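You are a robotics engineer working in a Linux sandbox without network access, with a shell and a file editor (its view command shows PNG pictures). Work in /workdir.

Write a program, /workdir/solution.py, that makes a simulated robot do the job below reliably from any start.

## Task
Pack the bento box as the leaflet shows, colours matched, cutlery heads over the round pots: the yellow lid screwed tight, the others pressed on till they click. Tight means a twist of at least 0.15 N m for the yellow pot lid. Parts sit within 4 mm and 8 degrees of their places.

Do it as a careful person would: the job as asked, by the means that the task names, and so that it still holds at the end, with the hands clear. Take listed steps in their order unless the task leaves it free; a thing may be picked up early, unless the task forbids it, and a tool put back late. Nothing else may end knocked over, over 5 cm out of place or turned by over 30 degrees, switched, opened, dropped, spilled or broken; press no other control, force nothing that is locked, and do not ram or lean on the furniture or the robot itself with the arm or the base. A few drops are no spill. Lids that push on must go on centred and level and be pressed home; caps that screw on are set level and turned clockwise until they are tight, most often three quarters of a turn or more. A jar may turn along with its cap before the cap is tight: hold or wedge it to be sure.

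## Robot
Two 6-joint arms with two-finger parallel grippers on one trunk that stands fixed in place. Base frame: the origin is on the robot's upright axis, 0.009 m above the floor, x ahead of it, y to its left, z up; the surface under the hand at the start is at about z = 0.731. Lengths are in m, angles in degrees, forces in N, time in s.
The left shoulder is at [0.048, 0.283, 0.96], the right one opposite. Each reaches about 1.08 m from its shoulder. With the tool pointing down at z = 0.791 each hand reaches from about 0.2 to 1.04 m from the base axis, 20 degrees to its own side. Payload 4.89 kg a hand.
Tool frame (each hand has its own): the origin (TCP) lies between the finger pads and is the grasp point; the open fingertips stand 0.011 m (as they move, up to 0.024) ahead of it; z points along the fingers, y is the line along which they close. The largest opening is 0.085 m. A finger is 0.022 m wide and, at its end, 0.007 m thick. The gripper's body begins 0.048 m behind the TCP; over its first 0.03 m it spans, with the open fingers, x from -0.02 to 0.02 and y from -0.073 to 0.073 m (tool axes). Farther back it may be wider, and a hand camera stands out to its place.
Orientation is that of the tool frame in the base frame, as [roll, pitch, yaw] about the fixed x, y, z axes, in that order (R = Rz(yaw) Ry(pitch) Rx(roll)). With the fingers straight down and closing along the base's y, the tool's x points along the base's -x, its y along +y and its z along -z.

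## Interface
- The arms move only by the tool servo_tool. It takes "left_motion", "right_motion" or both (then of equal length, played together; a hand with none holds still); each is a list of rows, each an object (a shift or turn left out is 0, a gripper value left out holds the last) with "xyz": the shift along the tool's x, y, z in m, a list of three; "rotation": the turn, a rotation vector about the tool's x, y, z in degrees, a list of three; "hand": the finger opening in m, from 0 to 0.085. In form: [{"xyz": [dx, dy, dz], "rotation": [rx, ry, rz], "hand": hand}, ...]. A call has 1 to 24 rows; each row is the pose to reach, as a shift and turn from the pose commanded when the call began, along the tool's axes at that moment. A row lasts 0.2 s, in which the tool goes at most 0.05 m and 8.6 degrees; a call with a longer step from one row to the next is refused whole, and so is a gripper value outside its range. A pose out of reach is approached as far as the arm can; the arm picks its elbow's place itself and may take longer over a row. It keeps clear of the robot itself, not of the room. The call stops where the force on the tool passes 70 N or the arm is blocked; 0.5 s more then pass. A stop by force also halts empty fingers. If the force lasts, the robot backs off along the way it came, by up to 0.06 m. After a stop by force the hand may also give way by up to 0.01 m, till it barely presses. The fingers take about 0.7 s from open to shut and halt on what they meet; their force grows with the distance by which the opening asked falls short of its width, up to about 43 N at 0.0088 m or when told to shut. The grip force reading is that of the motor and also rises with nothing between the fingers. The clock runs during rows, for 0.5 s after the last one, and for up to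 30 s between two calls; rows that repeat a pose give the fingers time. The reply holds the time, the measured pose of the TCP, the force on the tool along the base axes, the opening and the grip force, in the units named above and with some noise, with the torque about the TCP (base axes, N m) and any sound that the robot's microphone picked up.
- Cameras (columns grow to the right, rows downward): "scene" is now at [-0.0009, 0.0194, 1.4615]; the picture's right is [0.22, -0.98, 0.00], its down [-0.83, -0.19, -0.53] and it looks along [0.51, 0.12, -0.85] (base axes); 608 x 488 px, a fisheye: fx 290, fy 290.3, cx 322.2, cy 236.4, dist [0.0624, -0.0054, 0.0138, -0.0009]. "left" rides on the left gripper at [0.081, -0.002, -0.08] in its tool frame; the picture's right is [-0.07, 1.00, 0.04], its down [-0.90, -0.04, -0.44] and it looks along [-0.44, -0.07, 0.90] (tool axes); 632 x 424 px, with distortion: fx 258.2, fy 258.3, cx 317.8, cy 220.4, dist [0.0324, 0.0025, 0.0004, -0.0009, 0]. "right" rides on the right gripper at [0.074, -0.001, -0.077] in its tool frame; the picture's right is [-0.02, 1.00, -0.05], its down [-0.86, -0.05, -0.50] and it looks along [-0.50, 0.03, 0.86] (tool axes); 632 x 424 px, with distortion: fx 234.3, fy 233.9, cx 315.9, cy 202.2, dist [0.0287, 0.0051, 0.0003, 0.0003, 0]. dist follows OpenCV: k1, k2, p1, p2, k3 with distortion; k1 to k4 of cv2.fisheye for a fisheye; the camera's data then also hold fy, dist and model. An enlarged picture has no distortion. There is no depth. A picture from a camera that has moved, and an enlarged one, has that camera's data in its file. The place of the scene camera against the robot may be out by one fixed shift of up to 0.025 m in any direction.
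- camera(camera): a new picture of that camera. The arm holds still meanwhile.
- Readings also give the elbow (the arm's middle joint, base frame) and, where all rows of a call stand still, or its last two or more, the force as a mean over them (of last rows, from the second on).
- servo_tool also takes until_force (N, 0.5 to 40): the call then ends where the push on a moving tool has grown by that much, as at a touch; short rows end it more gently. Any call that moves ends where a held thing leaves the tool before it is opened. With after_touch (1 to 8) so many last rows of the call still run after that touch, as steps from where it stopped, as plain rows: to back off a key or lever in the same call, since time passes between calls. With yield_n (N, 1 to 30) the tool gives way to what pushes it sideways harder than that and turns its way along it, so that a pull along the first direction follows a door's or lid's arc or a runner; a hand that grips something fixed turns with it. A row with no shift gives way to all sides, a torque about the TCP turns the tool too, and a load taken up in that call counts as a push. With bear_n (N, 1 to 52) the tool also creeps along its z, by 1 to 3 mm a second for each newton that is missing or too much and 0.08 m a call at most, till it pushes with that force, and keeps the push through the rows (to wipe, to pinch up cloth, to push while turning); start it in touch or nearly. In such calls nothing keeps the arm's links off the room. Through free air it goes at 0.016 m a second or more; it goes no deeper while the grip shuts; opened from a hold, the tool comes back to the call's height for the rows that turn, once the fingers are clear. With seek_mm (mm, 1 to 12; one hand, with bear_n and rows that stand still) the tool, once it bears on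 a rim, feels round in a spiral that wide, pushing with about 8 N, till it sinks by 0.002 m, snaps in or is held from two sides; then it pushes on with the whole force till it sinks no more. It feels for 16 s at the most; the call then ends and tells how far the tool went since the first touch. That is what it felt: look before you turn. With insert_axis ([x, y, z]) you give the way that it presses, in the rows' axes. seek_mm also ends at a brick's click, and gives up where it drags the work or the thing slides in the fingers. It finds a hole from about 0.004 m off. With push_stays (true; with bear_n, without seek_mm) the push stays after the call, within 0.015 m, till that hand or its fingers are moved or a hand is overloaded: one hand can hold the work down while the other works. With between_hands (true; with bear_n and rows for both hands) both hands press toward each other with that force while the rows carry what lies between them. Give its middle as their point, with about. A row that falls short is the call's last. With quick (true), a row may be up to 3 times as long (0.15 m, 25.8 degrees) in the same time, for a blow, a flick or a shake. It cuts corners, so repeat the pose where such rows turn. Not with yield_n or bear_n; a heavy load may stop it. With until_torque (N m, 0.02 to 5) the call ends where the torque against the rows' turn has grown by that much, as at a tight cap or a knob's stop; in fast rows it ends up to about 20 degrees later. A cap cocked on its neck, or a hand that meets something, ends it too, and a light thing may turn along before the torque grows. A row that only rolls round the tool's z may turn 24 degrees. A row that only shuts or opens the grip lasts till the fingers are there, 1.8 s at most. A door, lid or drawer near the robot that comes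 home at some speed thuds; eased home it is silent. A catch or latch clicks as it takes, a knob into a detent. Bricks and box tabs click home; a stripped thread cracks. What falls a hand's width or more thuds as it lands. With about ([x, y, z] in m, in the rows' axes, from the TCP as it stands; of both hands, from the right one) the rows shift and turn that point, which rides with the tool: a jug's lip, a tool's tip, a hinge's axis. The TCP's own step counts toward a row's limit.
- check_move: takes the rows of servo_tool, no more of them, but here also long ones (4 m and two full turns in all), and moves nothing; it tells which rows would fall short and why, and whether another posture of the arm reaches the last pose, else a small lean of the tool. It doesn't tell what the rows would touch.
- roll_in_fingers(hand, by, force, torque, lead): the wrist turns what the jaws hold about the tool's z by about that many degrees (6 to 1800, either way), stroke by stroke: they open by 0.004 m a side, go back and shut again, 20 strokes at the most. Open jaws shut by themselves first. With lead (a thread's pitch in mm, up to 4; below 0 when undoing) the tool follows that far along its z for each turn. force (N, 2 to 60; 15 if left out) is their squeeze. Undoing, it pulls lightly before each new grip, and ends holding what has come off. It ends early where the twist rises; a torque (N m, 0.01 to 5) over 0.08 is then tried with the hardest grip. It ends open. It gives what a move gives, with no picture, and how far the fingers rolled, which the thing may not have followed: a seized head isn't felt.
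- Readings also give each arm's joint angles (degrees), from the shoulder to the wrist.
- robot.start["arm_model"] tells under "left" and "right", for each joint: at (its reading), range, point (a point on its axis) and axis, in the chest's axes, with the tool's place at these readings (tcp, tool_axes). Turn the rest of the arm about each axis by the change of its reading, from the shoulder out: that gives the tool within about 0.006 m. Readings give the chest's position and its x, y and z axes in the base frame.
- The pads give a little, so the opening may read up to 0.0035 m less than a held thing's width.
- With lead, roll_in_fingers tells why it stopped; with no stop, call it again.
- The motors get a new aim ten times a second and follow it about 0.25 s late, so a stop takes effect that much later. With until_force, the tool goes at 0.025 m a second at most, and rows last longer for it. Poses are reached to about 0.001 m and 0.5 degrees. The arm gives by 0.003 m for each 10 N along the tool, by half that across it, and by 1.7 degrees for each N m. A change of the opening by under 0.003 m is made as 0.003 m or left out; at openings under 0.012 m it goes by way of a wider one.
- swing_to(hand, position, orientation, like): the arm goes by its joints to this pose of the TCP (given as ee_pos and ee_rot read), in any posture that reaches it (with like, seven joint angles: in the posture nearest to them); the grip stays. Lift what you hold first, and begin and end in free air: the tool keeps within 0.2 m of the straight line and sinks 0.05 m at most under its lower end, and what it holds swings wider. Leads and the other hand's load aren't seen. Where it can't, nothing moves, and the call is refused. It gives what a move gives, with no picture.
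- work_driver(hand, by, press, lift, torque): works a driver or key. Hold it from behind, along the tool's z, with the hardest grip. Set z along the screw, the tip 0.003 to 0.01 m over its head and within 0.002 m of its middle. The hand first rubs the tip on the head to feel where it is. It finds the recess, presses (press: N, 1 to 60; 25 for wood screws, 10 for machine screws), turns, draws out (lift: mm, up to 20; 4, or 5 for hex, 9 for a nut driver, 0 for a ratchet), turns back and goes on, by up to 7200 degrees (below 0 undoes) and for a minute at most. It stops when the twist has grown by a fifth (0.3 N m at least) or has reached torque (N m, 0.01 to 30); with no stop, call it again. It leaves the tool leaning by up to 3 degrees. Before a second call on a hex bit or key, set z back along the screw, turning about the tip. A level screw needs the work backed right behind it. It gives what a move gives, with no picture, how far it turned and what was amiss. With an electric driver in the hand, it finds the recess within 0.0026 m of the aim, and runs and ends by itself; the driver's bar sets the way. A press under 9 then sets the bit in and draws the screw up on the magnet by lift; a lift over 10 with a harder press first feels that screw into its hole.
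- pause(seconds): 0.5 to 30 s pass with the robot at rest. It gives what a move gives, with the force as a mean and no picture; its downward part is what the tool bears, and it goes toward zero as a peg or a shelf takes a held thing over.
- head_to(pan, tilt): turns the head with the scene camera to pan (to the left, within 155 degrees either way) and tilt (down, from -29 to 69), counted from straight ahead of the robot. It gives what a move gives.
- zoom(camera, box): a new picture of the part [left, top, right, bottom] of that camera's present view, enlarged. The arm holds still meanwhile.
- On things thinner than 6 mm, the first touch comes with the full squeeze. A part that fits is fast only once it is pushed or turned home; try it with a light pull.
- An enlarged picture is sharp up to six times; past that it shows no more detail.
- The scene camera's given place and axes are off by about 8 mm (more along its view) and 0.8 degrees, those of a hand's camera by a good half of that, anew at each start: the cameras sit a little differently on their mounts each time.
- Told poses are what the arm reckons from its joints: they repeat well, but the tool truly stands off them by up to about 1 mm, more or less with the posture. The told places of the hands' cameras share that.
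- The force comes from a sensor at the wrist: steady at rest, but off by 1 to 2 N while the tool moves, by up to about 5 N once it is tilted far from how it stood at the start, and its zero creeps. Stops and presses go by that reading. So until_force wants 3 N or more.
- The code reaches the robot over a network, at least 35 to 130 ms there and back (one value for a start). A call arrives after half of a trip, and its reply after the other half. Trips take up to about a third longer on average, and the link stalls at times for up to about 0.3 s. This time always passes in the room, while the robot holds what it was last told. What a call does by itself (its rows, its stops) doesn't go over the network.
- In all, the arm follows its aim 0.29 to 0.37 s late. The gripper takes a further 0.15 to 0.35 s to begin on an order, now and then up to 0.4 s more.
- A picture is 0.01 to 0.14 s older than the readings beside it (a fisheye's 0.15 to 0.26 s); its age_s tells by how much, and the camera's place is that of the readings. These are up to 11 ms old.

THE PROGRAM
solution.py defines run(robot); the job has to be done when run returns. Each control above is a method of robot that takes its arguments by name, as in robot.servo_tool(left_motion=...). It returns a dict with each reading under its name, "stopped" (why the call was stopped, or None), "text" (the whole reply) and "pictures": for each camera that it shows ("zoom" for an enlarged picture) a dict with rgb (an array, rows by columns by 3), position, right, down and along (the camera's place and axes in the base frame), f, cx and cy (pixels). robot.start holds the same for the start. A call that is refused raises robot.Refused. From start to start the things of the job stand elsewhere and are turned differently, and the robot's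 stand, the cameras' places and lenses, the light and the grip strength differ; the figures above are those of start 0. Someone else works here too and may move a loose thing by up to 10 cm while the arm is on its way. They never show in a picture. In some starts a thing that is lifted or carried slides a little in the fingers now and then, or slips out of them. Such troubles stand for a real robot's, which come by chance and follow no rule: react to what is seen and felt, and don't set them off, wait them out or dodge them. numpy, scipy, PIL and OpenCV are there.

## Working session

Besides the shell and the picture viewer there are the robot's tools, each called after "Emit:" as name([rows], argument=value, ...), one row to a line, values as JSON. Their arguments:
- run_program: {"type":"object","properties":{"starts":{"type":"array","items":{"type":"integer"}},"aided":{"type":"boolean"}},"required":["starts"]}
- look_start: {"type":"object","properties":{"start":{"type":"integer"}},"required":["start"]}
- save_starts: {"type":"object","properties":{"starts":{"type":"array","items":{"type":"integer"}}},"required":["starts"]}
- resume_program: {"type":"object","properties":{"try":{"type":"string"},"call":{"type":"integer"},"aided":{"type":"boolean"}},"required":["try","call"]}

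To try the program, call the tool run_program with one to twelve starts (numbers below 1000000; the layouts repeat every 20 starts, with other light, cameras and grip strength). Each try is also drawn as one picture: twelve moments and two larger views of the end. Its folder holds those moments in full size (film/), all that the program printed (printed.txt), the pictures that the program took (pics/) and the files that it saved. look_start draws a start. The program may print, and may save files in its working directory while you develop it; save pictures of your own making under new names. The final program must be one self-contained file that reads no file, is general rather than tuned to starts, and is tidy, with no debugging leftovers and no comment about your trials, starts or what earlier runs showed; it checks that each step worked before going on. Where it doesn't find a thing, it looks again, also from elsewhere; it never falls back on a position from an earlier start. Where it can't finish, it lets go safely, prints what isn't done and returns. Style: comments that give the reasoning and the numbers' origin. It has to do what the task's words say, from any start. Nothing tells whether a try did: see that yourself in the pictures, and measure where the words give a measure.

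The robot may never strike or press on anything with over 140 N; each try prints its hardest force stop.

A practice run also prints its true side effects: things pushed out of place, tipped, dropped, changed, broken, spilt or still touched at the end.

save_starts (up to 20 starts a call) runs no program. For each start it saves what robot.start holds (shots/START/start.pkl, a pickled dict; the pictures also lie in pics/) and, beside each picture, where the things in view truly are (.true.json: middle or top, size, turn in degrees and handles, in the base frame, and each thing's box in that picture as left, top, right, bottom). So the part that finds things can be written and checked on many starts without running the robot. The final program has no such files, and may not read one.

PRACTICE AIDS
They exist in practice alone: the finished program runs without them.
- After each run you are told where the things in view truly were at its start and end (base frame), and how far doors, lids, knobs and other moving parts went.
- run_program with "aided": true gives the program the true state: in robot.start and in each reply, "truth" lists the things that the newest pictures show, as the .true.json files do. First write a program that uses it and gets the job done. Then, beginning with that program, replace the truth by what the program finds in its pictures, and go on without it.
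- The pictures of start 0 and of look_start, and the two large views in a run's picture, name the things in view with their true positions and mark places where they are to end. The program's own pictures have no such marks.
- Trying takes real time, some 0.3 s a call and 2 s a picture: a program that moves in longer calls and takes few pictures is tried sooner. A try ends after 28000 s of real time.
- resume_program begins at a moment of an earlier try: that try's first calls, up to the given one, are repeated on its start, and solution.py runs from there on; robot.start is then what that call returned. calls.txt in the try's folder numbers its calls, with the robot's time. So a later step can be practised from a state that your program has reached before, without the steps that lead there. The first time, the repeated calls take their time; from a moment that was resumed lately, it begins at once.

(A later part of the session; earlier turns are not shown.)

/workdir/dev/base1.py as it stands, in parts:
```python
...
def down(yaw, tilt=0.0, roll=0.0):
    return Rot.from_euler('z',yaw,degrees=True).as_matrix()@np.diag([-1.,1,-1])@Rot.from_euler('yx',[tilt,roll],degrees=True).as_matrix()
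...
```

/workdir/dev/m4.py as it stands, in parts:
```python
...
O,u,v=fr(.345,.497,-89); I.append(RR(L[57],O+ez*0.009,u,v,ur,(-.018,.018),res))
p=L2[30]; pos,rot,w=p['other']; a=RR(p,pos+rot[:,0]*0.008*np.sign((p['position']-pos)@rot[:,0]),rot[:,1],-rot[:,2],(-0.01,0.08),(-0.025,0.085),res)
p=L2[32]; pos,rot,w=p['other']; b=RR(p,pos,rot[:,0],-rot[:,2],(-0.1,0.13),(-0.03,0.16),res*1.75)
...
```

View /workdir/tmp/b.png

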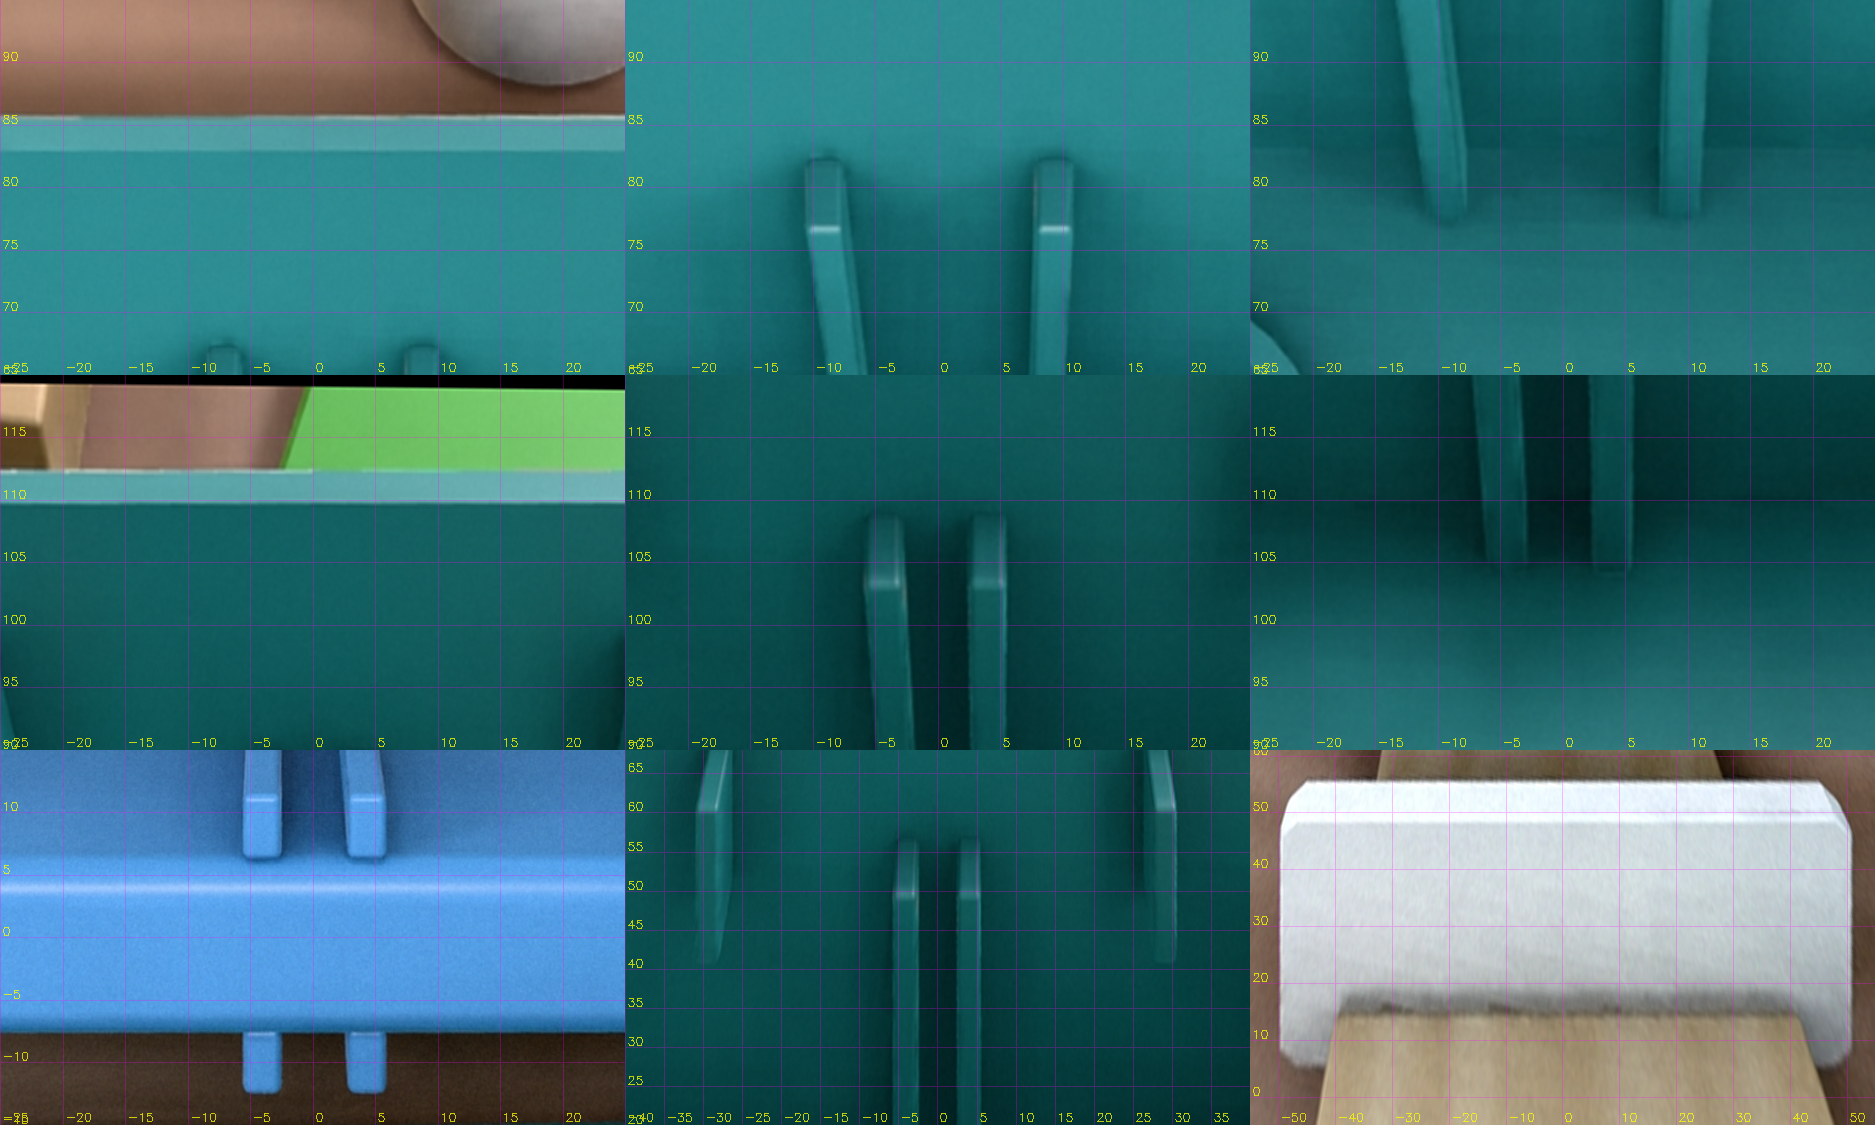

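```bash
cd /workdir; cat > src/a_shapes.py <<'E'
"""Pack the bento box in the leaflet's order.

All parts share one scale factor, so each is described once, in nominal millimetres.  The hand
cameras are calibrated on the box, which also gives that factor and the table's height.  A part
is found by its colours, and its outline is then fitted to the picture's edges.  The fits leave
about 0.7 mm of play, so the held part and its place are both measured again, by the same camera,
just before it goes in.  Every step is checked by depth, sound or picture.
"""
import cv2
import numpy as np
from scipy.ndimage import gaussian_filter1d
from scipy.spatial.transform import Rotation

MM = 0.001
UP = np.array([0.0, 0.0, 1.0])


class Setback(Exception):
    """A step did not work out; it may be tried again."""


# ------------------------------------------------------------------------------------ poses

def pose_of(position=(0, 0, 0), yaw=0.0):
    """A level frame as a 4 x 4 matrix."""
    return twist(position, (0, 0, np.radians(yaw)))


def twist(shift, turn):
    pose = np.eye(4)
    pose[:3, :3] = cv2.Rodrigues(np.array(turn, float))[0]
    pose[:3, 3] = shift
    return pose


def raised(pose, height):
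    return pose_of((0, 0, height)) @ pose


def apply(pose, points):
    return np.asarray(points) @ pose[:3, :3].T + pose[:3, 3]


def unit(vectors):
    return vectors / (np.linalg.norm(vectors, axis=-1, keepdims=True) + 1e-12)


def wrap(angle, period=360.0):
    return (angle + period / 2) % period - period / 2


def yaw_of(pose):
    """Heading of a frame, taken from its y axis so that it also serves a downward tool."""
    return np.degrees(np.arctan2(-pose[0, 1], pose[1, 1]))


def tilt_of(pose):
    return np.degrees(np.arccos(np.clip(pose[2, 2], -1, 1)))


def turn_between(a, b):
    """Rotation vector from frame a to frame b, in a's axes and degrees."""
    return Rotation.from_matrix(a[:3, :3].T @ b[:3, :3]).as_rotvec(degrees=True)


def apart(a, b):
    """Level distance between two frames."""
    return np.linalg.norm(a[:2, 3] - b[:2, 3])


inverse = np.linalg.inv


# ---------------------------------------------------------------------------------- colours

def contrast(a, b):
    """Ratio of two channels; the offset keeps the grain of dark pixels down."""
    return (a - b) / (a + b + 0.06)


def tealness(r, g, b):
    return (g - r - abs(g - b)) / (g + r + 0.06)


def whiteness(r, g, b):
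    low, high = np.minimum(np.minimum(r, g), b), np.maximum(np.maximum(r, g), b)
    return low / (high + 0.06) + 0.3 * np.log(low + 0.06)


# An outline is where its cue falls, going outward.  Only the fall counts, so a camera's colour
# cast does not matter, and as the cues are ratios, shadows hardly do.
CUES = {
    'teal': tealness,
    'dot': lambda r, g, b: -tealness(r, g, b),
    'blue': lambda r, g, b: 2 * contrast(b, g),
    'green': lambda r, g, b: contrast(g, np.maximum(r, b)),
    'red': lambda r, g, b: contrast(r, g),
    'yellow': lambda r, g, b: contrast(np.minimum(r, g), b) + 0.2 * np.log(r + 0.06),
    'warm': lambda r, g, b: contrast(r, b) + contrast(r, g),
    'white': whiteness,
    'print': lambda r, g, b: -np.log(r + g + b + 0.2),
}

# Generous windows that tell the parts apart: middle hue and its half width (degrees), lowest and
# highest saturation, lowest and highest value.
COLOURS = {
    'teal': (176, 22, 0.22, 1, 0.06, 1),
    'blue': (212, 18, 0.18, 1, 0.2, 1),
    'green': (116, 24, 0.35, 1, 0.15, 1),
    'red': (2, 16, 0.45, 1, 0.2, 1),
    'yellow': (49, 13, 0.45, 1, 0.5, 1),
    'orange': (26, 13, 0.5, 1, 0.5, 1),
    'brown': (28, 13, 0.42, 1, 0.12, 0.7),
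    'white': (0, 180, 0, 0.3, 0.4, 1),
    'lettuce': (92, 28, 0.25, 1, 0.15, 1),
    'mince': (24, 26, 0.15, 1, 0.04, 0.6),
    'salsa': (12, 30, 0.35, 1, 0.2, 1),
    'dressing': (40, 15, 0.3, 1, 0.4, 1),
}


def has_colour(hsv, name):
    hue, spread, s_low, s_high, v_low, v_high = COLOURS[name]
    h, s, v = hsv[..., 0], hsv[..., 1], hsv[..., 2]
    return ((abs(wrap(h - hue)) <= spread) & (s >= s_low) & (s <= s_high)
            & (v >= v_low) & (v <= v_high))


# ----------------------------------------------------------------------------------- shapes
# Nominal millimetres, measured in calibrated pictures of the parts.  A part's origin is the
# middle of its underside, x runs along its length and z up.

def rounded(a, b, radius, centre=(0, 0), spacing=4.0):
    """Points and outward normals round a rectangle of half sizes a, b with rounded corners."""
    points, normals = [], []
    corners = np.array([(1, 1), (-1, 1), (-1, -1), (1, -1)]) * (a - radius, b - radius)
    for k, corner in enumerate(corners):
        for t in fractions(radius * np.pi / 2, min(spacing, 3.0)):
            normals.append((np.cos((k + t) * np.pi / 2), np.sin((k + t) * np.pi / 2)))
            points.append(corner + radius * np.array(normals[-1]))
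        side = corners[(k + 1) % 4] - corner
        for t in fractions(np.linalg.norm(side), spacing):
            normals.append((np.cos((k + 1) * np.pi / 2), np.sin((k + 1) * np.pi / 2)))
            points.append(corner + t * side + radius * np.array(normals[-1]))
    return np.array(points) + centre, np.array(normals)


def fractions(length, spacing):
    """Even sample places along a stretch; short ones get three so that a part's ends count."""
    count = max(3, round(length / spacing)) if length > 3.5 else 0
    return (np.arange(count) + 0.5) / max(count, 1)


def oval(a, b, centre, span=180):
    angles = np.radians(np.linspace(-span, span, 33)[1:])
    circle = np.c_[np.cos(angles), np.sin(angles)]
    return circle * (a, b) + centre, unit(circle * (b, a))


def polyline(corners, centre=(0, 0)):
    """Points and outward normals along corners that run anticlockwise."""
    corners = np.array(corners, float) + centre
    pairs = [(p + t * (q - p), unit(q - p)[::-1] * (1, -1))
             for p, q in zip(corners, corners[1:]) for t in fractions(np.linalg.norm(q - p), 5.0)]
    return tuple(np.array(column) for column in zip(*pairs))


def hollow(outline):
    return outline[0], -outline[1]


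def edge_rows(cue, points, face_a, face_b, out, fillet):
    """Edge samples: place, normals of the two faces that meet there, way out, fillet, cue."""
    count = len(points)
    vectors = [np.broadcast_to(v, (count, 3)) for v in (points, face_a, face_b, out)]
    return np.c_[np.hstack(vectors), np.full(count, fillet), np.full(count, list(CUES).index(cue))]


def rim(cue, outline, z, facing=1, fillet=0.0):
    """The edge between an upright wall and a top (facing 1) or an underside (-1)."""
    points, normals = (np.c_[v, np.zeros(len(v))] for v in outline)
    out = normals + facing * UP
    return edge_rows(cue, points + z * UP - fillet * out, normals, facing * UP, out, fillet)


def slab(cue, outline, bottom, top, fillet=0.0):
    return np.vstack([rim(cue, outline, top, 1, fillet), rim(cue, outline, bottom, -1, fillet)])


def marking(cue, outline, z):
    """A flat outline: a knife edge, which is seen from anywhere above."""
    points, normals = (np.c_[v, np.zeros(len(v))] for v in outline)
    return edge_rows(cue, points + z * UP, 0.01 * normals + UP, 0.01 * normals - UP, normals, 0)


def uprights(cue, a, b, bottom, top, fillet):
    """The four upright edges of a block."""
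    heights = np.outer(bottom + (top - bottom) * fractions(top - bottom, 4.0), UP)
    return np.vstack([edge_rows(cue, heights + (i * (a - fillet), j * (b - fillet), 0),
                                (i, 0, 0), (0, j, 0), (i, j, 0), fillet)
                      for i in (-1, 1) for j in (-1, 1)])


def patch(colour, xs, ys, z):
    """Places that have to show a colour."""
    return colour, np.array([(x, y, z) for x in xs for y in ys], float)


class Shape:
    """half: half length and half width; symmetry: the turn that changes nothing (0: any)."""

    def __init__(self, half, corner, height, symmetry, edges, patches):
        self.half, self.height, self.symmetry = np.array(half, float), height, symmetry
        self.corner, self.patches = corner, patches
        self.footprint = np.vstack([rounded(*half, corner)[0], np.array(
            [(1, 1), (-1, 1), (-1, -1), (1, -1)]) * (self.half - 0.3 * corner)])
        self.hull = np.vstack([np.c_[self.footprint, np.full(len(self.footprint), z)]
                               for z in (0, height)])
        rows = np.vstack(edges)
        self.points, self.face_a, self.face_b, self.out = np.split(rows[:, :12], 4, axis=1)
        self.fillet, self.cue = rows[:, 12], rows[:, 13].astype(int)
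        self.along = unit(np.cross(self.face_a, self.face_b))

    def outline(self, eye, every=slice(None)):
        """Edge places, their outward directions, and which of them are contours from the eye."""
        view = unit(np.asarray(eye)[..., None, :] - self.points[every])
        a, b = (view * self.face_a[every]).sum(-1), (view * self.face_b[every]).sum(-1)
        across = unit(np.cross(self.along[every], view))
        across *= np.sign((across * self.out[every]).sum(-1, keepdims=True))
        return self.points[every] + self.fillet[every, None] * across, across, a * b < 0


BOX_HALF, BOX_INSIDE, BOX_HEIGHT, FLOOR = (113.5, 86.5), (110.5, 83.5), 70.5, 4.0
SEATS = {'green': (-59, 43), 'brown': (-59, -43), 'red': (59, 43), 'yellow': (59, -43)}
LANES = {'fork': 14, 'spoon': -14}      # across the rest, with the heads toward +x
REST_TOP = 8.0
TINES = [(25, -6), (38, -11), (48, -11), (75, -10.3), (75, -8.3), (48, -7.2), (48, -5.0),
         (75, -4.1), (75, -2.1), (48, -1.1)]
FORK_HEAD = TINES + [(x, -y) for x, y in TINES[::-1]]


def box_shape(with_dots):
    edges = [rim('teal', rounded(*BOX_HALF, 14.5), BOX_HEIGHT)]
    if with_dots:
        edges += [marking('dot', oval(11, 11, seat), FLOOR + 0.3) for seat in SEATS.values()]
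    return Shape(BOX_HALF, 14.5, BOX_HEIGHT, 360 if with_dots else 180, edges,
                 [patch('teal', (-105, 105), (-78, -40, 40, 78), BOX_HEIGHT - 3)])


def container_shape(food, a, b, corner):
    """A white cup with walls 2 mm thick that narrows by 1.5 mm a side toward its foot."""
    edges = [rim('white', rounded(a, b, corner), 38),
             rim('white', hollow(rounded(a - 2, b - 2, corner - 2)), 38),
             rim('white', rounded(a - 1.5, b - 1.5, corner - 1.5), 0, -1)]
    return Shape((a, b), corner, 38, 0 if a == b else 180, edges,
                 [patch(food, np.linspace(-a / 2, a / 2, 5), (-b / 3, 0, b / 3), 34)])


def lid_shape(colour, cue, a, b, corner):
    return Shape((a, b), corner, 11, 0 if a == b else 180,
                 [rim(cue, rounded(a, b, corner), 11, 1, 0.5),
                  rim(cue, rounded(a, b, corner), 0, -1)],
                 [patch(colour, np.linspace(-a, a, 5) * 0.6, (-0.6 * b, 0, 0.6 * b), 11)])


def cutlery_shape(head, head_z):
    return Shape((75, 12.5), 2, 9, 360,
                 [slab('warm', polyline([(23, 6), (-75, 6), (-75, -6), (23, -6)]), 0, 9, 2),
                  marking('warm', head, head_z)],
                 [patch('orange', range(-65, 20, 12), (0,), 7),
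                  patch('orange', (40, 45), (-6, 0, 6), head_z)])


def divider_shape():
    sides = [polyline([(47, 2), (-47, 2)]), polyline([(-47, -2), (47, -2)])]
    ends = np.array([(i * 50.5, y) for i in (-1, 1) for y in np.linspace(-0.8, 0.8, 4)])
    return Shape((50.5, 2), 0.5, 44, 180,
                 [rim('white', side, 44, 1, 0.5) for side in sides]
                 + [slab('white', (ends, np.sign(ends) * (1, 0)), 0, 44, 4),
                    uprights('white', 50.5, 2, 4, 40, 0.5)],
                 [patch('white', range(-40, 41, 20), (0,), z) for z in (42, 34)])


EMPTY_BOX, BOX = box_shape(True), box_shape(False)
SHAPES = {
    'ice pack': Shape((82, 7), 2, 44, 180,
                      [slab('blue', rounded(82, 7, 2), 0, 44, 2),
                       uprights('blue', 82, 7, 3, 41, 2)],
                      [patch('blue', range(-70, 71, 20), (0,), 42)]),
    'divider': divider_shape(),
    'lettuce tub': container_shape('lettuce', 37.7, 23.7, 12),
    'mince tub': container_shape('mince', 37.7, 23.7, 12),
    'salsa pot': container_shape('salsa', 22.6, 22.6, 22.6),
    'dressing pot': container_shape('dressing', 18.6, 18.6, 18.6),
    'green lid': lid_shape('green', 'green', 41.5, 27.5, 15.6),
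    'brown lid': lid_shape('brown', 'warm', 41.5, 27.5, 15.6),
    'red lid': lid_shape('red', 'red', 26.5, 26.5, 26.5),
    'yellow lid': lid_shape('yellow', 'yellow', 22.5, 22.5, 22.5),
    'cutlery rest': Shape((108, 27), 1.5, 14, 360,
                          [slab('white', rounded(108, 27, 1.5), 0, REST_TOP, 1.5),
                           marking('print', oval(24, 12.5, (51, LANES['spoon'])), REST_TOP),
                           marking('print', polyline(FORK_HEAD, (0, LANES['fork'])), REST_TOP)]
                          + [marking('print', polyline(side, (0, y)), REST_TOP)
                             for y in LANES.values()
                             for side in ([(0, 6), (-55, 6)], [(-55, -6), (0, -6)])],
                          [patch('white', (-98, -88, 88, 98), (-17, 0, 17), REST_TOP)]),
    'spoon': cutlery_shape(oval(24, 12.5, (51, 0), 145), 9),
    'fork': cutlery_shape(polyline(FORK_HEAD), 2),
    'box lid': Shape((117.5, 90.5), 18.3, 36, 180,
                     [slab('teal', rounded(117.5, 90.5, 18.3), 0, 10.5),
                      rim('white', rounded(50, 8, 2), 34.5, 1, 2.5)],
                     [patch('teal', (-95, -70, 70, 95), (-70, 0, 70), 10.5),
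                      patch('white', range(-40, 41, 20), (0,), 34)]),
}
E
cat > src/b_vision.py <<'E'


# ---------------------------------------------------------------------------------- pictures

def tip_reach(opening):
    """How far the fingertips stand ahead of the TCP: they swing on links 57.5 mm long, from
    11 mm when open to 24 mm when shut."""
    return np.sqrt(0.0575 ** 2 - (opening / 2 - 0.0055) ** 2) - 0.033


def gripper_blocks(opening):
    """The gripper as blocks (x, y and z ranges in the tool frame): pads, their backs, the
    knuckles 38 mm above the tips, the palm and the camera."""
    inner, tip = opening / 2, tip_reach(opening)
    finger = [((-0.011, 0.011), (inner, inner + 0.007), (tip - 0.038, tip)),
              ((-0.008, 0.008), (inner, inner + 0.014), (tip - 0.038, tip - 0.006)),
              ((-0.015, 0.015), (inner, inner + 0.036), (tip - 0.06, tip - 0.038))]
    mirrored = [(x, (-y[1], -y[0]), z) for x, y, z in finger]
    return finger + mirrored + [((-0.02, 0.02), (-0.073, 0.073), (-0.08, tip - 0.06)),
                                ((-0.06, 0.105), (-0.04, 0.04), (-0.12, -0.072))]


def sample(image, pixels):
    flat = np.ascontiguousarray(pixels, np.float32).reshape(-1, pixels.shape[-2], 2)
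    parts = [cv2.remap(image, flat[k:k + 30000], None, cv2.INTER_LINEAR)
             for k in range(0, len(flat), 30000)]      # remap takes under 2 ** 15 rows
    return np.concatenate(parts).reshape(pixels.shape[:-1] + image.shape[2:])


class Picture:
    """An enlarged, and so undistorted, picture.  camera.error corrects the told camera pose."""

    def __init__(self, data, camera):
        self.rgb = data['rgb'].astype(np.float32) / 255
        self.smooth = cv2.GaussianBlur(self.rgb, (0, 0), 1.0)
        self.f, self.centre = data['f'], np.array([data['cx'], data['cy']])
        self.told, self.camera = told_pose(data), camera
        self.clear = np.zeros(self.rgb.shape[:2], np.uint8)
        self.clear[3:-3, 3:-3] = 1

    @property
    def pose(self):
        return self.told @ self.camera.error

    def pixels(self, points):
        """Where points given in the camera's frame are seen."""
        return self.f * points[..., :2] / np.maximum(points[..., 2:], 0.004) + self.centre

    def project(self, points):
        return self.pixels(apply(inverse(self.pose), points))

    def shows(self, pixels):
        return sample(self.clear, pixels) > 0

    def hide(self, points):
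        """Leave out of all fits what lies behind the hull of these points."""
        hull = cv2.convexHull(np.clip(self.project(points), -20000, 20000).astype(np.int32))
        cv2.fillConvexPoly(self.clear, hull, 0)

    def coloured(self, pixels, colour):
        rgb = sample(self.smooth, pixels)
        hsv = cv2.cvtColor(rgb.reshape(-1, 1, 3), cv2.COLOR_RGB2HSV).reshape(rgb.shape)
        return has_colour(hsv, colour)


def told_pose(data):
    pose = pose_of(data['position'])
    pose[:3, :3] = Rotation.from_matrix(
        np.c_[data['right'], data['down'], data['along']]).as_matrix()
    return pose


def cue_values(rgb, cues):
    """Each edge sample's own cue; the samples run along the first axis."""
    values = np.zeros(rgb.shape[:-1], np.float32)
    for index, cue in enumerate(CUES.values()):
        if (cues == index).any():
            values[cues == index] = cue(*np.moveaxis(rgb[cues == index], -1, 0))
    return values


# ------------------------------------------------------------------------------- edge fitting

def find_edges(picture, pixels, normals, cues, reach):
    """Along each normal, the offset in pixels of the edge where the cue falls, or NaN."""
    steps = np.arange(-np.ceil(reach) - 3, np.ceil(reach) + 3.1, 0.5)
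    line = pixels[:, None] + steps[:, None] * normals[:, None]
    aside = (normals[:, ::-1] * (1.2, -1.2))[:, None]
    profile = sum(sample(picture.rgb, line + k * aside) for k in (-1, 0, 1)) / 3
    profile = gaussian_filter1d(profile, 1.0, axis=1)
    value, clear = cue_values(profile, cues), picture.shows(line)
    fall = ((value[:, :-6] - value[:, 6:]) * (clear[:, :-6] & clear[:, 6:]))[:, 3:-3]
    best = (np.sqrt(np.maximum(fall, 0)) * (1 - 0.4 * abs(steps[6:-6]) / reach)).argmax(1)
    rows = np.arange(len(pixels))
    # The cue is not linear in the colours, so the edge's exact place is the middle of the
    # colour change itself.
    change = np.diff(profile[rows[:, None], best[:, None] + np.arange(1, 12)], axis=1)
    weight = np.maximum((change * change.sum(1, keepdims=True)).sum(2), 0) ** 2 + 1e-20
    offset = steps[best + 6] + (weight * np.arange(-2.25, 2.5, 0.5)).sum(1) / weight.sum(1)
    return np.where(fall[rows, best] > 0.05, offset, np.nan)


class Matches:
    """A shape's contour points paired with the edges found near them in one picture."""

    def __init__(self, shape, picture, to_camera, reach):
        points, across, contour = shape.outline(inverse(to_camera)[:3, 3])
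        pixels = picture.pixels(apply(to_camera, points))
        seen = contour & picture.shows(pixels)
        self.picture, self.expected = picture, int(seen.sum())
        self.index = np.flatnonzero(seen)
        points, pixels = points[seen], pixels[seen]
        along = picture.pixels(apply(to_camera, points + shape.along[seen])) - pixels
        outward = picture.pixels(apply(to_camera, points + across[seen])) - pixels
        normals = unit(along[:, ::-1] * (1, -1))
        per_mm = (normals * outward).sum(1)
        normals, per_mm = normals * np.sign(per_mm)[:, None], abs(per_mm)
        offset = np.zeros(0)
        if self.expected:
            offset = find_edges(picture, pixels, normals, shape.cue[seen],
                                max(2.0, reach * np.median(per_mm)))
        found = np.isfinite(offset)
        self.index, self.points = self.index[found], points[found]
        self.normals, self.per_mm = normals[found], per_mm[found]
        self.edges = pixels[found] + offset[found, None] * self.normals

    def misses(self, to_camera):
        """Distances to the edges in mm (a pixel counts as 0.6 mm at the most)."""
        pixels = self.picture.pixels(apply(to_camera, self.points))
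        return ((pixels - self.edges) * self.normals).sum(1) / np.maximum(self.per_mm, 1.7)


def fit_edges(shape, pictures, to_camera, spread, reach):
    """Fit the numbers x in to_camera(x, picture), each known beforehand to within its spread.

    The search narrows from reach (mm) down to 1 mm.  Returns x and the support: the share of the
    contour in view that then lies on an edge.
    """
    spread = np.array(spread, float)
    x = np.zeros(len(spread))

    def misses(x):
        return np.concatenate([m.misses(to_camera(x * spread, m.picture)) for m in matches])

    for width in [reach] + [w for w in (8.0, 5.0, 3.0, 1.8) if w < reach] + [1.0, 1.0]:
        matches = [Matches(shape, p, to_camera(x * spread, p), width) for p in pictures]
        for _ in range(5):
            miss = misses(x)
            if len(miss) < 8:
                return x * spread, 0.0
            slope = np.array([misses(x + 1e-3 * e) - miss for e in np.eye(len(x))]).T / 1e-3
            weight = 1 / (1 + (miss / (0.35 * width)) ** 2) ** 2
            # Neighbouring edge points err alike: a picture counts as 40 points good to 0.15 mm.
            weight *= min(1, 40 * len(pictures) / len(miss)) / (0.15 * width) ** 2
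            x -= np.linalg.solve((slope.T * weight) @ slope + np.eye(len(x)),
                                 (slope.T * weight) @ miss + x)
    return x * spread, (abs(misses(x)) < 0.45).sum() / sum(m.expected for m in matches)


def sized(pose, scale):
    """The map from a shape's nominal millimetres to metres."""
    return pose @ np.diag([scale * MM] * 3 + [1])


def fit_pose(shape, scale, pictures, pose, shift, turn, reach=5.0, pivot=None):
    """Refine a pose that is known to within shift (mm) and turn (degrees) in a pivot's axes."""
    pivot = pose if pivot is None else pivot
    from_pivot = inverse(pivot) @ pose
    views = {picture: inverse(picture.pose) @ pivot for picture in pictures}
    model = sized(from_pivot, scale)
    x, support = fit_edges(shape, pictures, lambda x, p: views[p] @ twist(x[:3], x[3:]) @ model,
                           np.r_[np.multiply(shift, MM), np.radians(turn)], reach)
    return pivot @ twist(x[:3], x[3:]) @ from_pivot, support


def fit_standing(shape, scale, pictures, pose, reach=5.0, rise=0.3):
    """Refine the pose of a thing that stands level at a known height."""
    return fit_pose(shape, scale, pictures, pose, (8, 8, rise),
                    (0, 0, 8 if shape.symmetry else 0), reach)


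def colour_match(shape, scale, picture, poses):
    """For each pose, the share of the shape's worst patch that shows its colour."""
    worst = np.ones(len(poses))
    for colour, points in shape.patches:
        places = np.einsum('hij,nj->hni', poses[:, :3, :3], points * scale * MM)
        pixels = picture.project(places + poses[:, None, :3, 3])
        seen = picture.shows(pixels)
        share = (picture.coloured(pixels, colour) & seen).sum(1)
        worst = np.minimum(worst, share / np.maximum(seen.sum(1), 0.5 * len(points)))
    return worst


def contour_match(shape, scale, picture, poses, gap):
    """For each pose, how clearly the cue falls from gap mm inside the contour to gap outside."""
    every = slice(None, None, max(1, len(shape.points) // 70))
    to_camera = (inverse(picture.pose) @ sized(poses, scale)).astype(np.float32)
    points, across, contour = shape.outline(inverse(to_camera)[:, :3, 3], every)
    values, seen = [], contour
    for shift in (-min(gap, 0.6 * shape.half[1]), gap):
        pixels = picture.pixels((points + shift * across) @ to_camera[:, :3, :3].transpose(0, 2, 1)
                                + to_camera[:, None, :3, 3])
        seen = seen & picture.shows(pixels)
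        values.append(cue_values(sample(picture.smooth, pixels).swapaxes(0, 1), shape.cue[every]).T)
    fall = np.clip((values[0] - values[1]) / 0.25, 0, 1) * seen
    return fall.sum(1) / np.maximum(seen.sum(1), 0.7 * contour.sum(1) + 1)


def search(shape, scale, picture, region, z, step=4.0, rise=0.3, count=4):
    """Where a shape stands at height z within region (x and y ranges), as (quality, pose), best
    first.  A grid of poses is thinned by colour, ranked by contour, and the best are fitted."""
    (x_low, x_high), (y_low, y_high) = region
    grid = np.mgrid[x_low:x_high:step * MM, y_low:y_high:step * MM]
    places = np.dstack([*grid, np.full(grid[0].shape, z)])
    colour, points = shape.patches[0]
    pixels = picture.project(places + points[0, 2] * scale * MM * UP)
    seen = picture.shows(pixels)
    marked = (picture.coloured(pixels, colour) & seen).astype(np.float32)
    poses = []
    turns = max(1, round(np.radians(shape.symmetry) * shape.half[0] / (1.3 * step)))
    for yaw in np.arange(turns) * shape.symmetry / turns:
        cells = np.rint(apply(pose_of(yaw=yaw), points)[:, :2] * scale / step).astype(int)
        size = abs(cells).max()
        kernel = np.zeros((2 * size + 1,) * 2, np.float32)
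        np.add.at(kernel, tuple((cells + size).T), 1 / len(cells))
        hits, views = (cv2.filter2D(m, -1, kernel, borderType=cv2.BORDER_CONSTANT)
                       for m in (marked, seen.astype(np.float32)))
        chosen = places[(hits > 0.72 * views) & (views > 0.45)]
        poses.append(np.tile(pose_of(yaw=yaw), (len(chosen), 1, 1)))
        poses[-1][:, :3, 3] = chosen
    poses = np.concatenate(poses)
    scores = np.zeros(len(poses))
    for k in range(0, len(poses), 5000):
        batch = slice(k, k + 5000)
        scores[batch] = (colour_match(shape, scale, picture, poses[batch])
                         * contour_match(shape, scale, picture, poses[batch], 0.7 * step))
    found = []
    while len(found) < count and scores.max(initial=0) > 0.15:
        guess = poses[scores.argmax()]
        near = np.linalg.norm(poses[:, :2, 3] - guess[:2, 3], axis=1) < 4 * step * MM
        if shape.symmetry == 360:
            near &= poses[:, :2, 0] @ guess[:2, 0] > 0
        scores[near] = 0
        pose, support = fit_standing(shape, scale, [picture], guess, 1.3 * step, rise)
        found.append((support * colour_match(shape, scale, picture, pose[None])[0], pose))
    return sorted(found, key=lambda entry: -entry[0])
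E
```

```text
(no output)
```

```bash
cd /workdir; cat > src/c_hands.py <<'E'


# --------------------------------------------------------------------------- cameras and hands

DOWNWARD = np.diag([-1.0, 1.0, -1.0, 1.0])     # the tool at yaw 0: its camera on the robot's side
WRIST_RANGE = 168.0     # the last joint turns 175 degrees either way
CREEP = 2 * MM          # per row: at 10 mm/s a touch stops the arm before the force builds up
TOUCH = 4.0             # N; the reading is off by up to 2 N while the tool moves


def tool_pose(position, yaw):
    return pose_of(position, yaw) @ DOWNWARD


class Camera:
    def __init__(self, robot, name):
        self.robot, self.name = robot, name
        self.lens = robot.start['pictures'][name]
        self.error = np.eye(4)

    def enlarge(self, told, points):
        """A picture of the part of the view that holds the points; with None, of all of it."""
        lens = self.lens
        size = np.array(lens['rgb'].shape[1::-1])
        low, high = np.zeros(2), size
        if points is not None:
            rays = apply(inverse(told @ self.error), points)
            rays = np.clip(rays / np.maximum(rays[:, 2:], 0.01), (-2, -2, 1), (2, 2, 1))
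            matrix = np.array([[lens['f'], 0, lens['cx']],
                               [0, lens.get('fy', lens['f']), lens['cy']], [0, 0, 1]], float)
            model = cv2.fisheye if lens.get('model') == 'fisheye' else cv2
            pixels = model.projectPoints(rays[None], np.zeros(3), np.zeros(3), matrix,
                                         np.array(lens.get('dist', [0] * 4), float))[0]
            low = np.clip(pixels.reshape(-1, 2).min(0), 0, size - 60)
            high = np.clip(pixels.reshape(-1, 2).max(0), low + 60, size)
        reply = self.robot.zoom(camera=self.name, box=[int(v) for v in (*low, *high)])
        return Picture(reply['pictures']['zoom'], self)


class Hand:
    """One arm.  Rows are reckoned from the measured pose, so that errors never add up."""

    def __init__(self, robot, side):
        self.robot, self.side, self.sign = robot, side, 1 if side == 'left' else -1
        self.camera = Camera(robot, side)
        self.shoulder = np.array(robot.start['arm_model'][side]['point'][0][:2])
        self.clicks = 0
        self.read(robot.start)
        self.mount = inverse(self.pose) @ told_pose(self.camera.lens)

    def read(self, reply):
        self.pose = pose_of(reply[f'{self.side}_ee_pos'])
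        self.pose[:3, :3] = Rotation.from_euler('xyz', reply[f'{self.side}_ee_rot'],
                                                degrees=True).as_matrix()
        self.force = np.array(reply[f'{self.side}_wrist_force'])
        self.torque = np.array(reply[f'{self.side}_wrist_torque'])
        self.opening = reply[f'{self.side}_gripper_width']
        self.stopped = reply['stopped']
        self.clicks += 'click' in reply['text']

    @property
    def position(self):
        return self.pose[:3, 3]

    def heading(self, position):
        """The yaw at which the wrist joint is in its middle; the hand hangs 0.134 m inward of
        the arm's plane."""
        x, y = position[:2] - self.shoulder
        return np.degrees(np.arctan2(y, x) + self.sign * np.arcsin(min(1, 0.134 / np.hypot(x, y))))

    def wrist(self, pose):
        return wrap(yaw_of(pose) - self.heading(pose[:3, 3]))

    def reaches(self, position):
        """With the tool down the arm spans 0.25 to 0.92 m from its shoulder's upright axis."""
        return 0.255 < np.linalg.norm(position[:2] - self.shoulder) < 0.88

    def send(self, rows, **options):
        self.read(self.robot.servo_tool(**{f'{self.side}_motion': rows}, **options))

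    def follow(self, poses, opening=None, **options):
        """Play poses as rows.  Returns whether the arm got through without a stop."""
        for first in range(0, len(poses), 24):
            rows = [{'xyz': apply(inverse(self.pose), pose[:3, 3]).tolist(),
                     'rotation': turn_between(self.pose, pose).tolist()}
                    for pose in poses[first:first + 24]]
            if opening is not None:
                rows[0]['hand'] = float(np.clip(opening, 0, 0.085))
            self.send(rows, **options)
            if self.stopped:
                return False
        return True

    def line(self, start, end, step):
        """Poses from start to end, turning the way that the wrist joint allows."""
        yaws = [self.heading(pose[:3, 3]) + self.wrist(pose) for pose in (start, end)]
        leans = [turn_between(tool_pose((0, 0, 0), yaw), pose)
                 for yaw, pose in zip(yaws, (start, end))]
        turn = abs(yaws[1] - yaws[0]) + np.linalg.norm(leans[1] - leans[0])
        shift = end[:3, 3] - start[:3, 3]
        # 7 degrees a row keep the 24 rows of a call under half a turn.
        count = int(np.ceil(max(1, np.linalg.norm(shift) / step, turn / 7)))
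        return [tool_pose(start[:3, 3] + t * shift, yaws[0] + t * (yaws[1] - yaws[0]))
                @ twist((0, 0, 0), np.radians(leans[0] + t * (leans[1] - leans[0])))
                for t in np.arange(1, count + 1) / count]

    def move(self, *waypoints, step=0.035, opening=None):
        """Through free air; the last pose is repeated so that the arm is at rest afterwards."""
        poses = [pose for start, end in zip((self.pose, *waypoints), waypoints)
                 for pose in self.line(start, end, step)]
        if not self.follow(poses + poses[-1:], opening):
            raise Setback(f'the {self.side} hand was stopped on its way')

    def settle(self, goal):
        """Move, and take out what is left of the error."""
        for _ in range(3):
            self.move(goal, step=0.02)
            if (apart(self.pose, goal) < 0.2 * MM and abs(self.position[2] - goal[2, 3]) < 0.6 * MM
                    and np.linalg.norm(turn_between(self.pose, goal)) < 0.2):
                return
        if np.linalg.norm(self.position - goal[:3, 3]) > 2 * MM:
            raise Setback(f'the {self.side} hand does not reach its place')

    def feel(self, goal, force=TOUCH, step=CREEP):
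        """Creep toward the goal.  Returns whether something was met."""
        return not self.follow(self.line(self.pose, goal, step), until_force=force)

    def travel(self, goal, height, opening=None):
        """Up to the height, across, and down to the goal."""
        over = [raised(pose, max(0, height - pose[2, 3])) for pose in (self.pose, goal)]
        self.move(*over, goal, opening=opening)

    def fingers(self, opening):
        self.send([{'hand': float(np.clip(opening, 0, 0.085))}] * 2)

    def bear(self, force, rows=8, **options):
        self.send([{'xyz': [0, 0, 0]}] * rows, bear_n=force, **options)

    def relax(self):
        """Take the load off the arm, which gives by 0.3 mm a newton along the tool and by half
        that across it."""
        load = self.pose[:3, :3].T @ self.force
        if np.linalg.norm(load) > 3:
            self.send([{'xyz': (load * (0.15, 0.15, 0.3) * MM * t).tolist()} for t in (0.5, 1, 1)])

    def look(self, points=None, margin=2 * MM):
        """A picture with the fingers masked; margin allows for the camera's unknown place."""
        picture = self.camera.enlarge(self.pose @ self.mount, points)
        for block in gripper_blocks(self.opening)[:-1]:
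            x, y, z = np.add(block, (-margin, margin))
            picture.hide(apply(self.pose, [(i, j, k) for i in x for j in y for k in z]))
        return picture
E
cat > src/d_scene.py <<'E'


# ------------------------------------------------------------------------------ the work place

NOMINAL_TABLE = 0.735       # about where the task puts the table; measured before any grasp
WORK_AREA = ((0.22, 0.95), (-0.72, 0.66))
FOUND = 0.5                 # a search's quality from which a part counts as found
DOTS = Shape(BOX_HALF, 14.5, BOX_HEIGHT, 360,
             [marking('dot', oval(11, 11, seat), FLOOR + 0.3) for seat in SEATS.values()],
             [patch('teal', (-78, -40, 40, 78), (-43, 0, 43), FLOOR)]
             + [patch(colour, *np.add.outer(SEATS[colour], (-3, 3)), FLOOR)
                for colour in ('green', 'red')])


def around(pose, distance):
    return [(middle - distance, middle + distance) for middle in pose[:2, 3]]


class Workplace:
    """What is known of the table: its height, the scale, the box and the loose parts."""

    def __init__(self, robot):
        self.robot = robot
        self.hands = [Hand(robot, 'left'), Hand(robot, 'right')]
        self.head = Camera(robot, 'scene')
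        self.table, self.scale, self.box = NOMINAL_TABLE, 1.0, None
        self.loose = []         # (name, pose) of the parts that lie on the table

    @property
    def mm(self):
        """One nominal millimetre in metres."""
        return self.scale * MM

    @property
    def clear_height(self):
        """TCP height at which the shut fingertips pass 20 mm over the box, the tallest part."""
        return self.table + BOX_HEIGHT * self.mm + 0.045

    def hull(self, shape, pose, margin=0.0):
        grown = shape.hull + margin * np.sign(shape.hull) * (1, 1, 0)
        return apply(sized(pose, self.scale), grown)

    def park(self, hand):
        """Out of the other arm's way and of the head camera's view."""
        goal = tool_pose((0.45, 0.42 * hand.sign, 1.05), 0)
        if np.linalg.norm(hand.position - goal[:3, 3]) > 0.02:
            hand.travel(goal, self.clear_height + 0.03)

    def make_room_for(self, hand):
        for other in self.hands:
            if other is not hand:
                self.park(other)

    def head_pictures(self):
        """The work area in overlapping enlargements of about a pixel to the millimetre."""
        for hand in self.hands:
            self.park(hand)
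        xs, (y_low, y_high) = WORK_AREA
        return [self.head.enlarge(told_pose(self.head.lens),
                                  [(x, middle + y, self.table) for x in xs for y in (-0.3, 0.3)])
                for middle in np.linspace(y_low + 0.3, y_high - 0.3, 3)]

    def teal_spots(self, pictures):
        """Middles of the large teal areas (the box and its lid), those without a handle first."""
        (x_low, x_high), (y_low, y_high) = WORK_AREA
        grid = np.mgrid[x_low:x_high:0.005, y_low:y_high:0.005]
        places = np.dstack([*grid, np.full(grid[0].shape, self.table + 0.035)])
        teal, white = (sum(p.coloured(p.project(places), colour) for p in pictures) > 0
                       for colour in ('teal', 'white'))
        share = cv2.GaussianBlur(teal - 3.0 * white, (0, 0), 8)
        spots = []
        while len(spots) < 3 and share.max() > 0.3:
            spots.append(places.reshape(-1, 3)[share.argmax()])
            share[np.linalg.norm(places - spots[-1], axis=2) < 0.16] = 0
        return spots

    def spot_dots(self, hand, middle, yaw, height, aside):
        """Look into the empty box from a given side.  Returns the picture and the box's pose and
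        scale that explain its dots, or None."""
        over = pose_of((*middle[:2], self.table + height), yaw)
        hand.travel(over @ pose_of((0.01, aside, 0)) @ DOWNWARD, self.clear_height, opening=0.085)
        picture = hand.look(apply(pose_of((*middle[:2], self.table + 0.06), yaw),
                                  [(x, y, 0) for x in (-0.12, 0.13) for y in (-0.13, 0.13)]), 7 * MM)
        found = [(quality, pose, scale) for scale in (0.94, 1.0, 1.06)
                 for quality, pose in search(DOTS, scale, picture, around(over, 0.12), self.table,
                                             step=6.0, rise=15.0, count=1)]
        quality, pose, scale = max(found, key=lambda entry: entry[0], default=(0, None, None))
        return (picture, pose, scale) if quality > FOUND else None

    def calibrate(self, hand, middle):
        """Find how the hand's camera really sits, with the box's pose and the scale.

        Turning the wrist shows the camera's offset from the tool's axis, shifting it gives the
        scale, and a touch on the box's floor gives the offset along the axis.
        """
        self.make_room_for(hand)
        views = []
        for yaw, height, aside in ((0, 0.24, 0), (0, 0.2, 0.08), (0, 0.2, -0.08),
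                                   (-100, 0.19, 0), (0, 0.14, 0), (100, 0.19, 0)):
            view = self.spot_dots(hand, middle, yaw, height, aside)
            if view is None and not views:
                raise Setback('the box is not where it seemed to be')
            if view:
                views.append(view)
                middle = view[1][:3, 3]
        pictures = [view[0] for view in views]
        guess = pose_of((*middle[:2], self.table), yaw_of(views[-1][1]))
        dots = np.array([(*seat, FLOOR) for seat in SEATS.values()])
        seen = np.array([p.project(apply(sized(pose, scale), dots)) for p, pose, scale in views])
        # The camera's error (5 mm and half a degree), the box's pose, the scale.
        spread = np.array([0.005] * 3 + [0.01] * 3 + [0.03, 0.03, 0.02, 0.1, 0.1])

        def to_camera(x, picture):
            return (inverse(picture.told @ twist(x[:3], x[3:6]))
                    @ sized(guess @ twist(x[6:9], (0, 0, x[9])), 1 + x[10]))

        def misses(x):
            pixels = [p.pixels(apply(to_camera(x, p), dots)) for p in pictures]
            return np.r_[(pixels - seen).ravel(), x / spread]

        rough = least_squares(misses, np.zeros(11), x_scale=spread)
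        fine, support = fit_edges(EMPTY_BOX, pictures, lambda x, p: to_camera(rough.x + x, p),
                                  spread, 3.0)
        if len(views) < 5 or abs(rough.fun).max() > 5 or support < 0.6:
            raise Setback('the views of the box do not agree')
        x = rough.x + fine
        box, scale = guess @ twist(x[6:9], (0, 0, x[9])), 1 + x[10]
        rise = self.touch_floor(hand, box, scale)
        along_tool = inverse(hand.mount) @ pose_of((0, 0, -rise)) @ hand.mount
        hand.camera.error = along_tool @ twist(x[:3], x[3:6])
        self.box, self.scale = raised(box, rise), scale
        self.table = self.box[2, 3]
        return scale

    def touch_floor(self, hand, box, scale):
        """By how much the box's floor is higher than the camera made it."""
        yaw = wrap(yaw_of(box) + 90, 180)
        floor = tool_pose(box[:3, 3] + (FLOOR * scale * MM + tip_reach(0.03)) * UP, yaw)
        hand.travel(raised(floor, 0.018), self.clear_height, opening=0.03)
        met = hand.feel(raised(floor, -0.018), 3.0, 1.5 * MM)
        rise = hand.position[2] - floor[2, 3]
        hand.move(raised(hand.pose, self.clear_height - hand.position[2]))
        if not met:
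            raise Setback("the box's floor was not felt")
        return rise

    def set_up(self):
        pictures = self.head_pictures()
        scales = []
        for hand in self.hands:
            spots = [self.box[:3, 3]] * 2 if scales else self.teal_spots(pictures)
            sweep = [np.array((x, y, 0)) for x in (0.5, 0.68) for y in (0, 0.2, -0.2)]
            for middle in spots + spots + sweep:
                try:
                    scales.append(self.calibrate(hand, middle))
                    break
                except Setback as setback:
                    print(f'{setback}; looking again')
            else:
                raise Setback('the empty box was not found')
        self.scale = np.mean(scales)
        # The head camera's shift follows from where it sees the box.
        found = [entry for picture in pictures for entry in search(
            BOX, self.scale, picture, around(self.box, 0.07), self.table, 8.0, 25.0, 2)]
        quality, seen = max(found, key=lambda entry: entry[0], default=(0, None))
        if quality > FOUND:
            told = pictures[0].told
            self.head.error = inverse(told) @ pose_of(self.box[:3, 3] - seen[:3, 3]) @ told
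        self.survey(pictures, SHAPES)

    def stand_height(self, name):
        """The dividers stand 5.5 mm up, in the slots of their rack."""
        return self.table + (5.5 * self.mm if name == 'divider' else 0)

    def survey(self, pictures, names):
        """Note where the named parts are seen; each place goes to the shape that fits it best."""
        found = sorted(((quality, name, pose) for name in names for picture in pictures
                        for quality, pose in search(SHAPES[name], self.scale, picture, WORK_AREA,
                                                    self.stand_height(name), rise=8.0)
                        if quality > FOUND), key=lambda entry: -entry[0])
        self.loose = [entry for entry in self.loose if entry[0] not in names]
        for _, name, pose in found:
            if (sum(other == name for other, _ in self.loose) < (2 if name == 'divider' else 1)
                    and all(apart(pose, place) > 0.022 for _, place in self.loose)):
                self.loose.append((name, raised(pose, self.stand_height(name) - pose[2, 3])))
E
sed -i 's/^from scipy.spatial.transform import Rotation/from scipy.optimize import least_squares\nfrom scipy.spatial.transform import Rotation/' src/a_shapes.py
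cat > dev/tail_survey.py <<'E'


import pickle, time
LOG=[]
_pi=Picture.__init__
def pi(self,data,camera):
    _pi(self,data,camera); LOG.append(dict(data,camera=camera.name))
Picture.__init__=pi
def run(robot):
    w=Workplace(robot)
    _c=w.calibrate
    def cal(hand,middle):
        t=time.process_time(); s=_c(hand,middle); e=hand.camera.error
        print(hand.side,'scale %.4f'%s,'box',(w.box[:3,3]*1000).round(1),round(yaw_of(w.box),2),'err',(e[:3,3]*1000).round(1),turn_between(np.eye(4),e).round(2),'cpu %.1f'%(time.process_time()-t)); return s
    w.calibrate=cal
    try:
        w.set_up()
    finally:
        pickle.dump(dict(log=LOG,truth=robot.start.get('truth'),table=w.table,scale=w.scale,box=w.box,err={c.name:c.error for c in (w.head,w.hands[0].camera,w.hands[1].camera)}),open('log.pkl','wb'))
    print('head',(w.head.error[:3,3]*1000).round(1),'cpu',time.process_time())
    print('; '.join('%s %s %d'%(n,(p[:2,3]*1000).round(),yaw_of(p)) for n,p in w.loose))
E
cat src/[a-d]_*.py dev/tail_survey.py > solution.py
```

```text
(no output)
```

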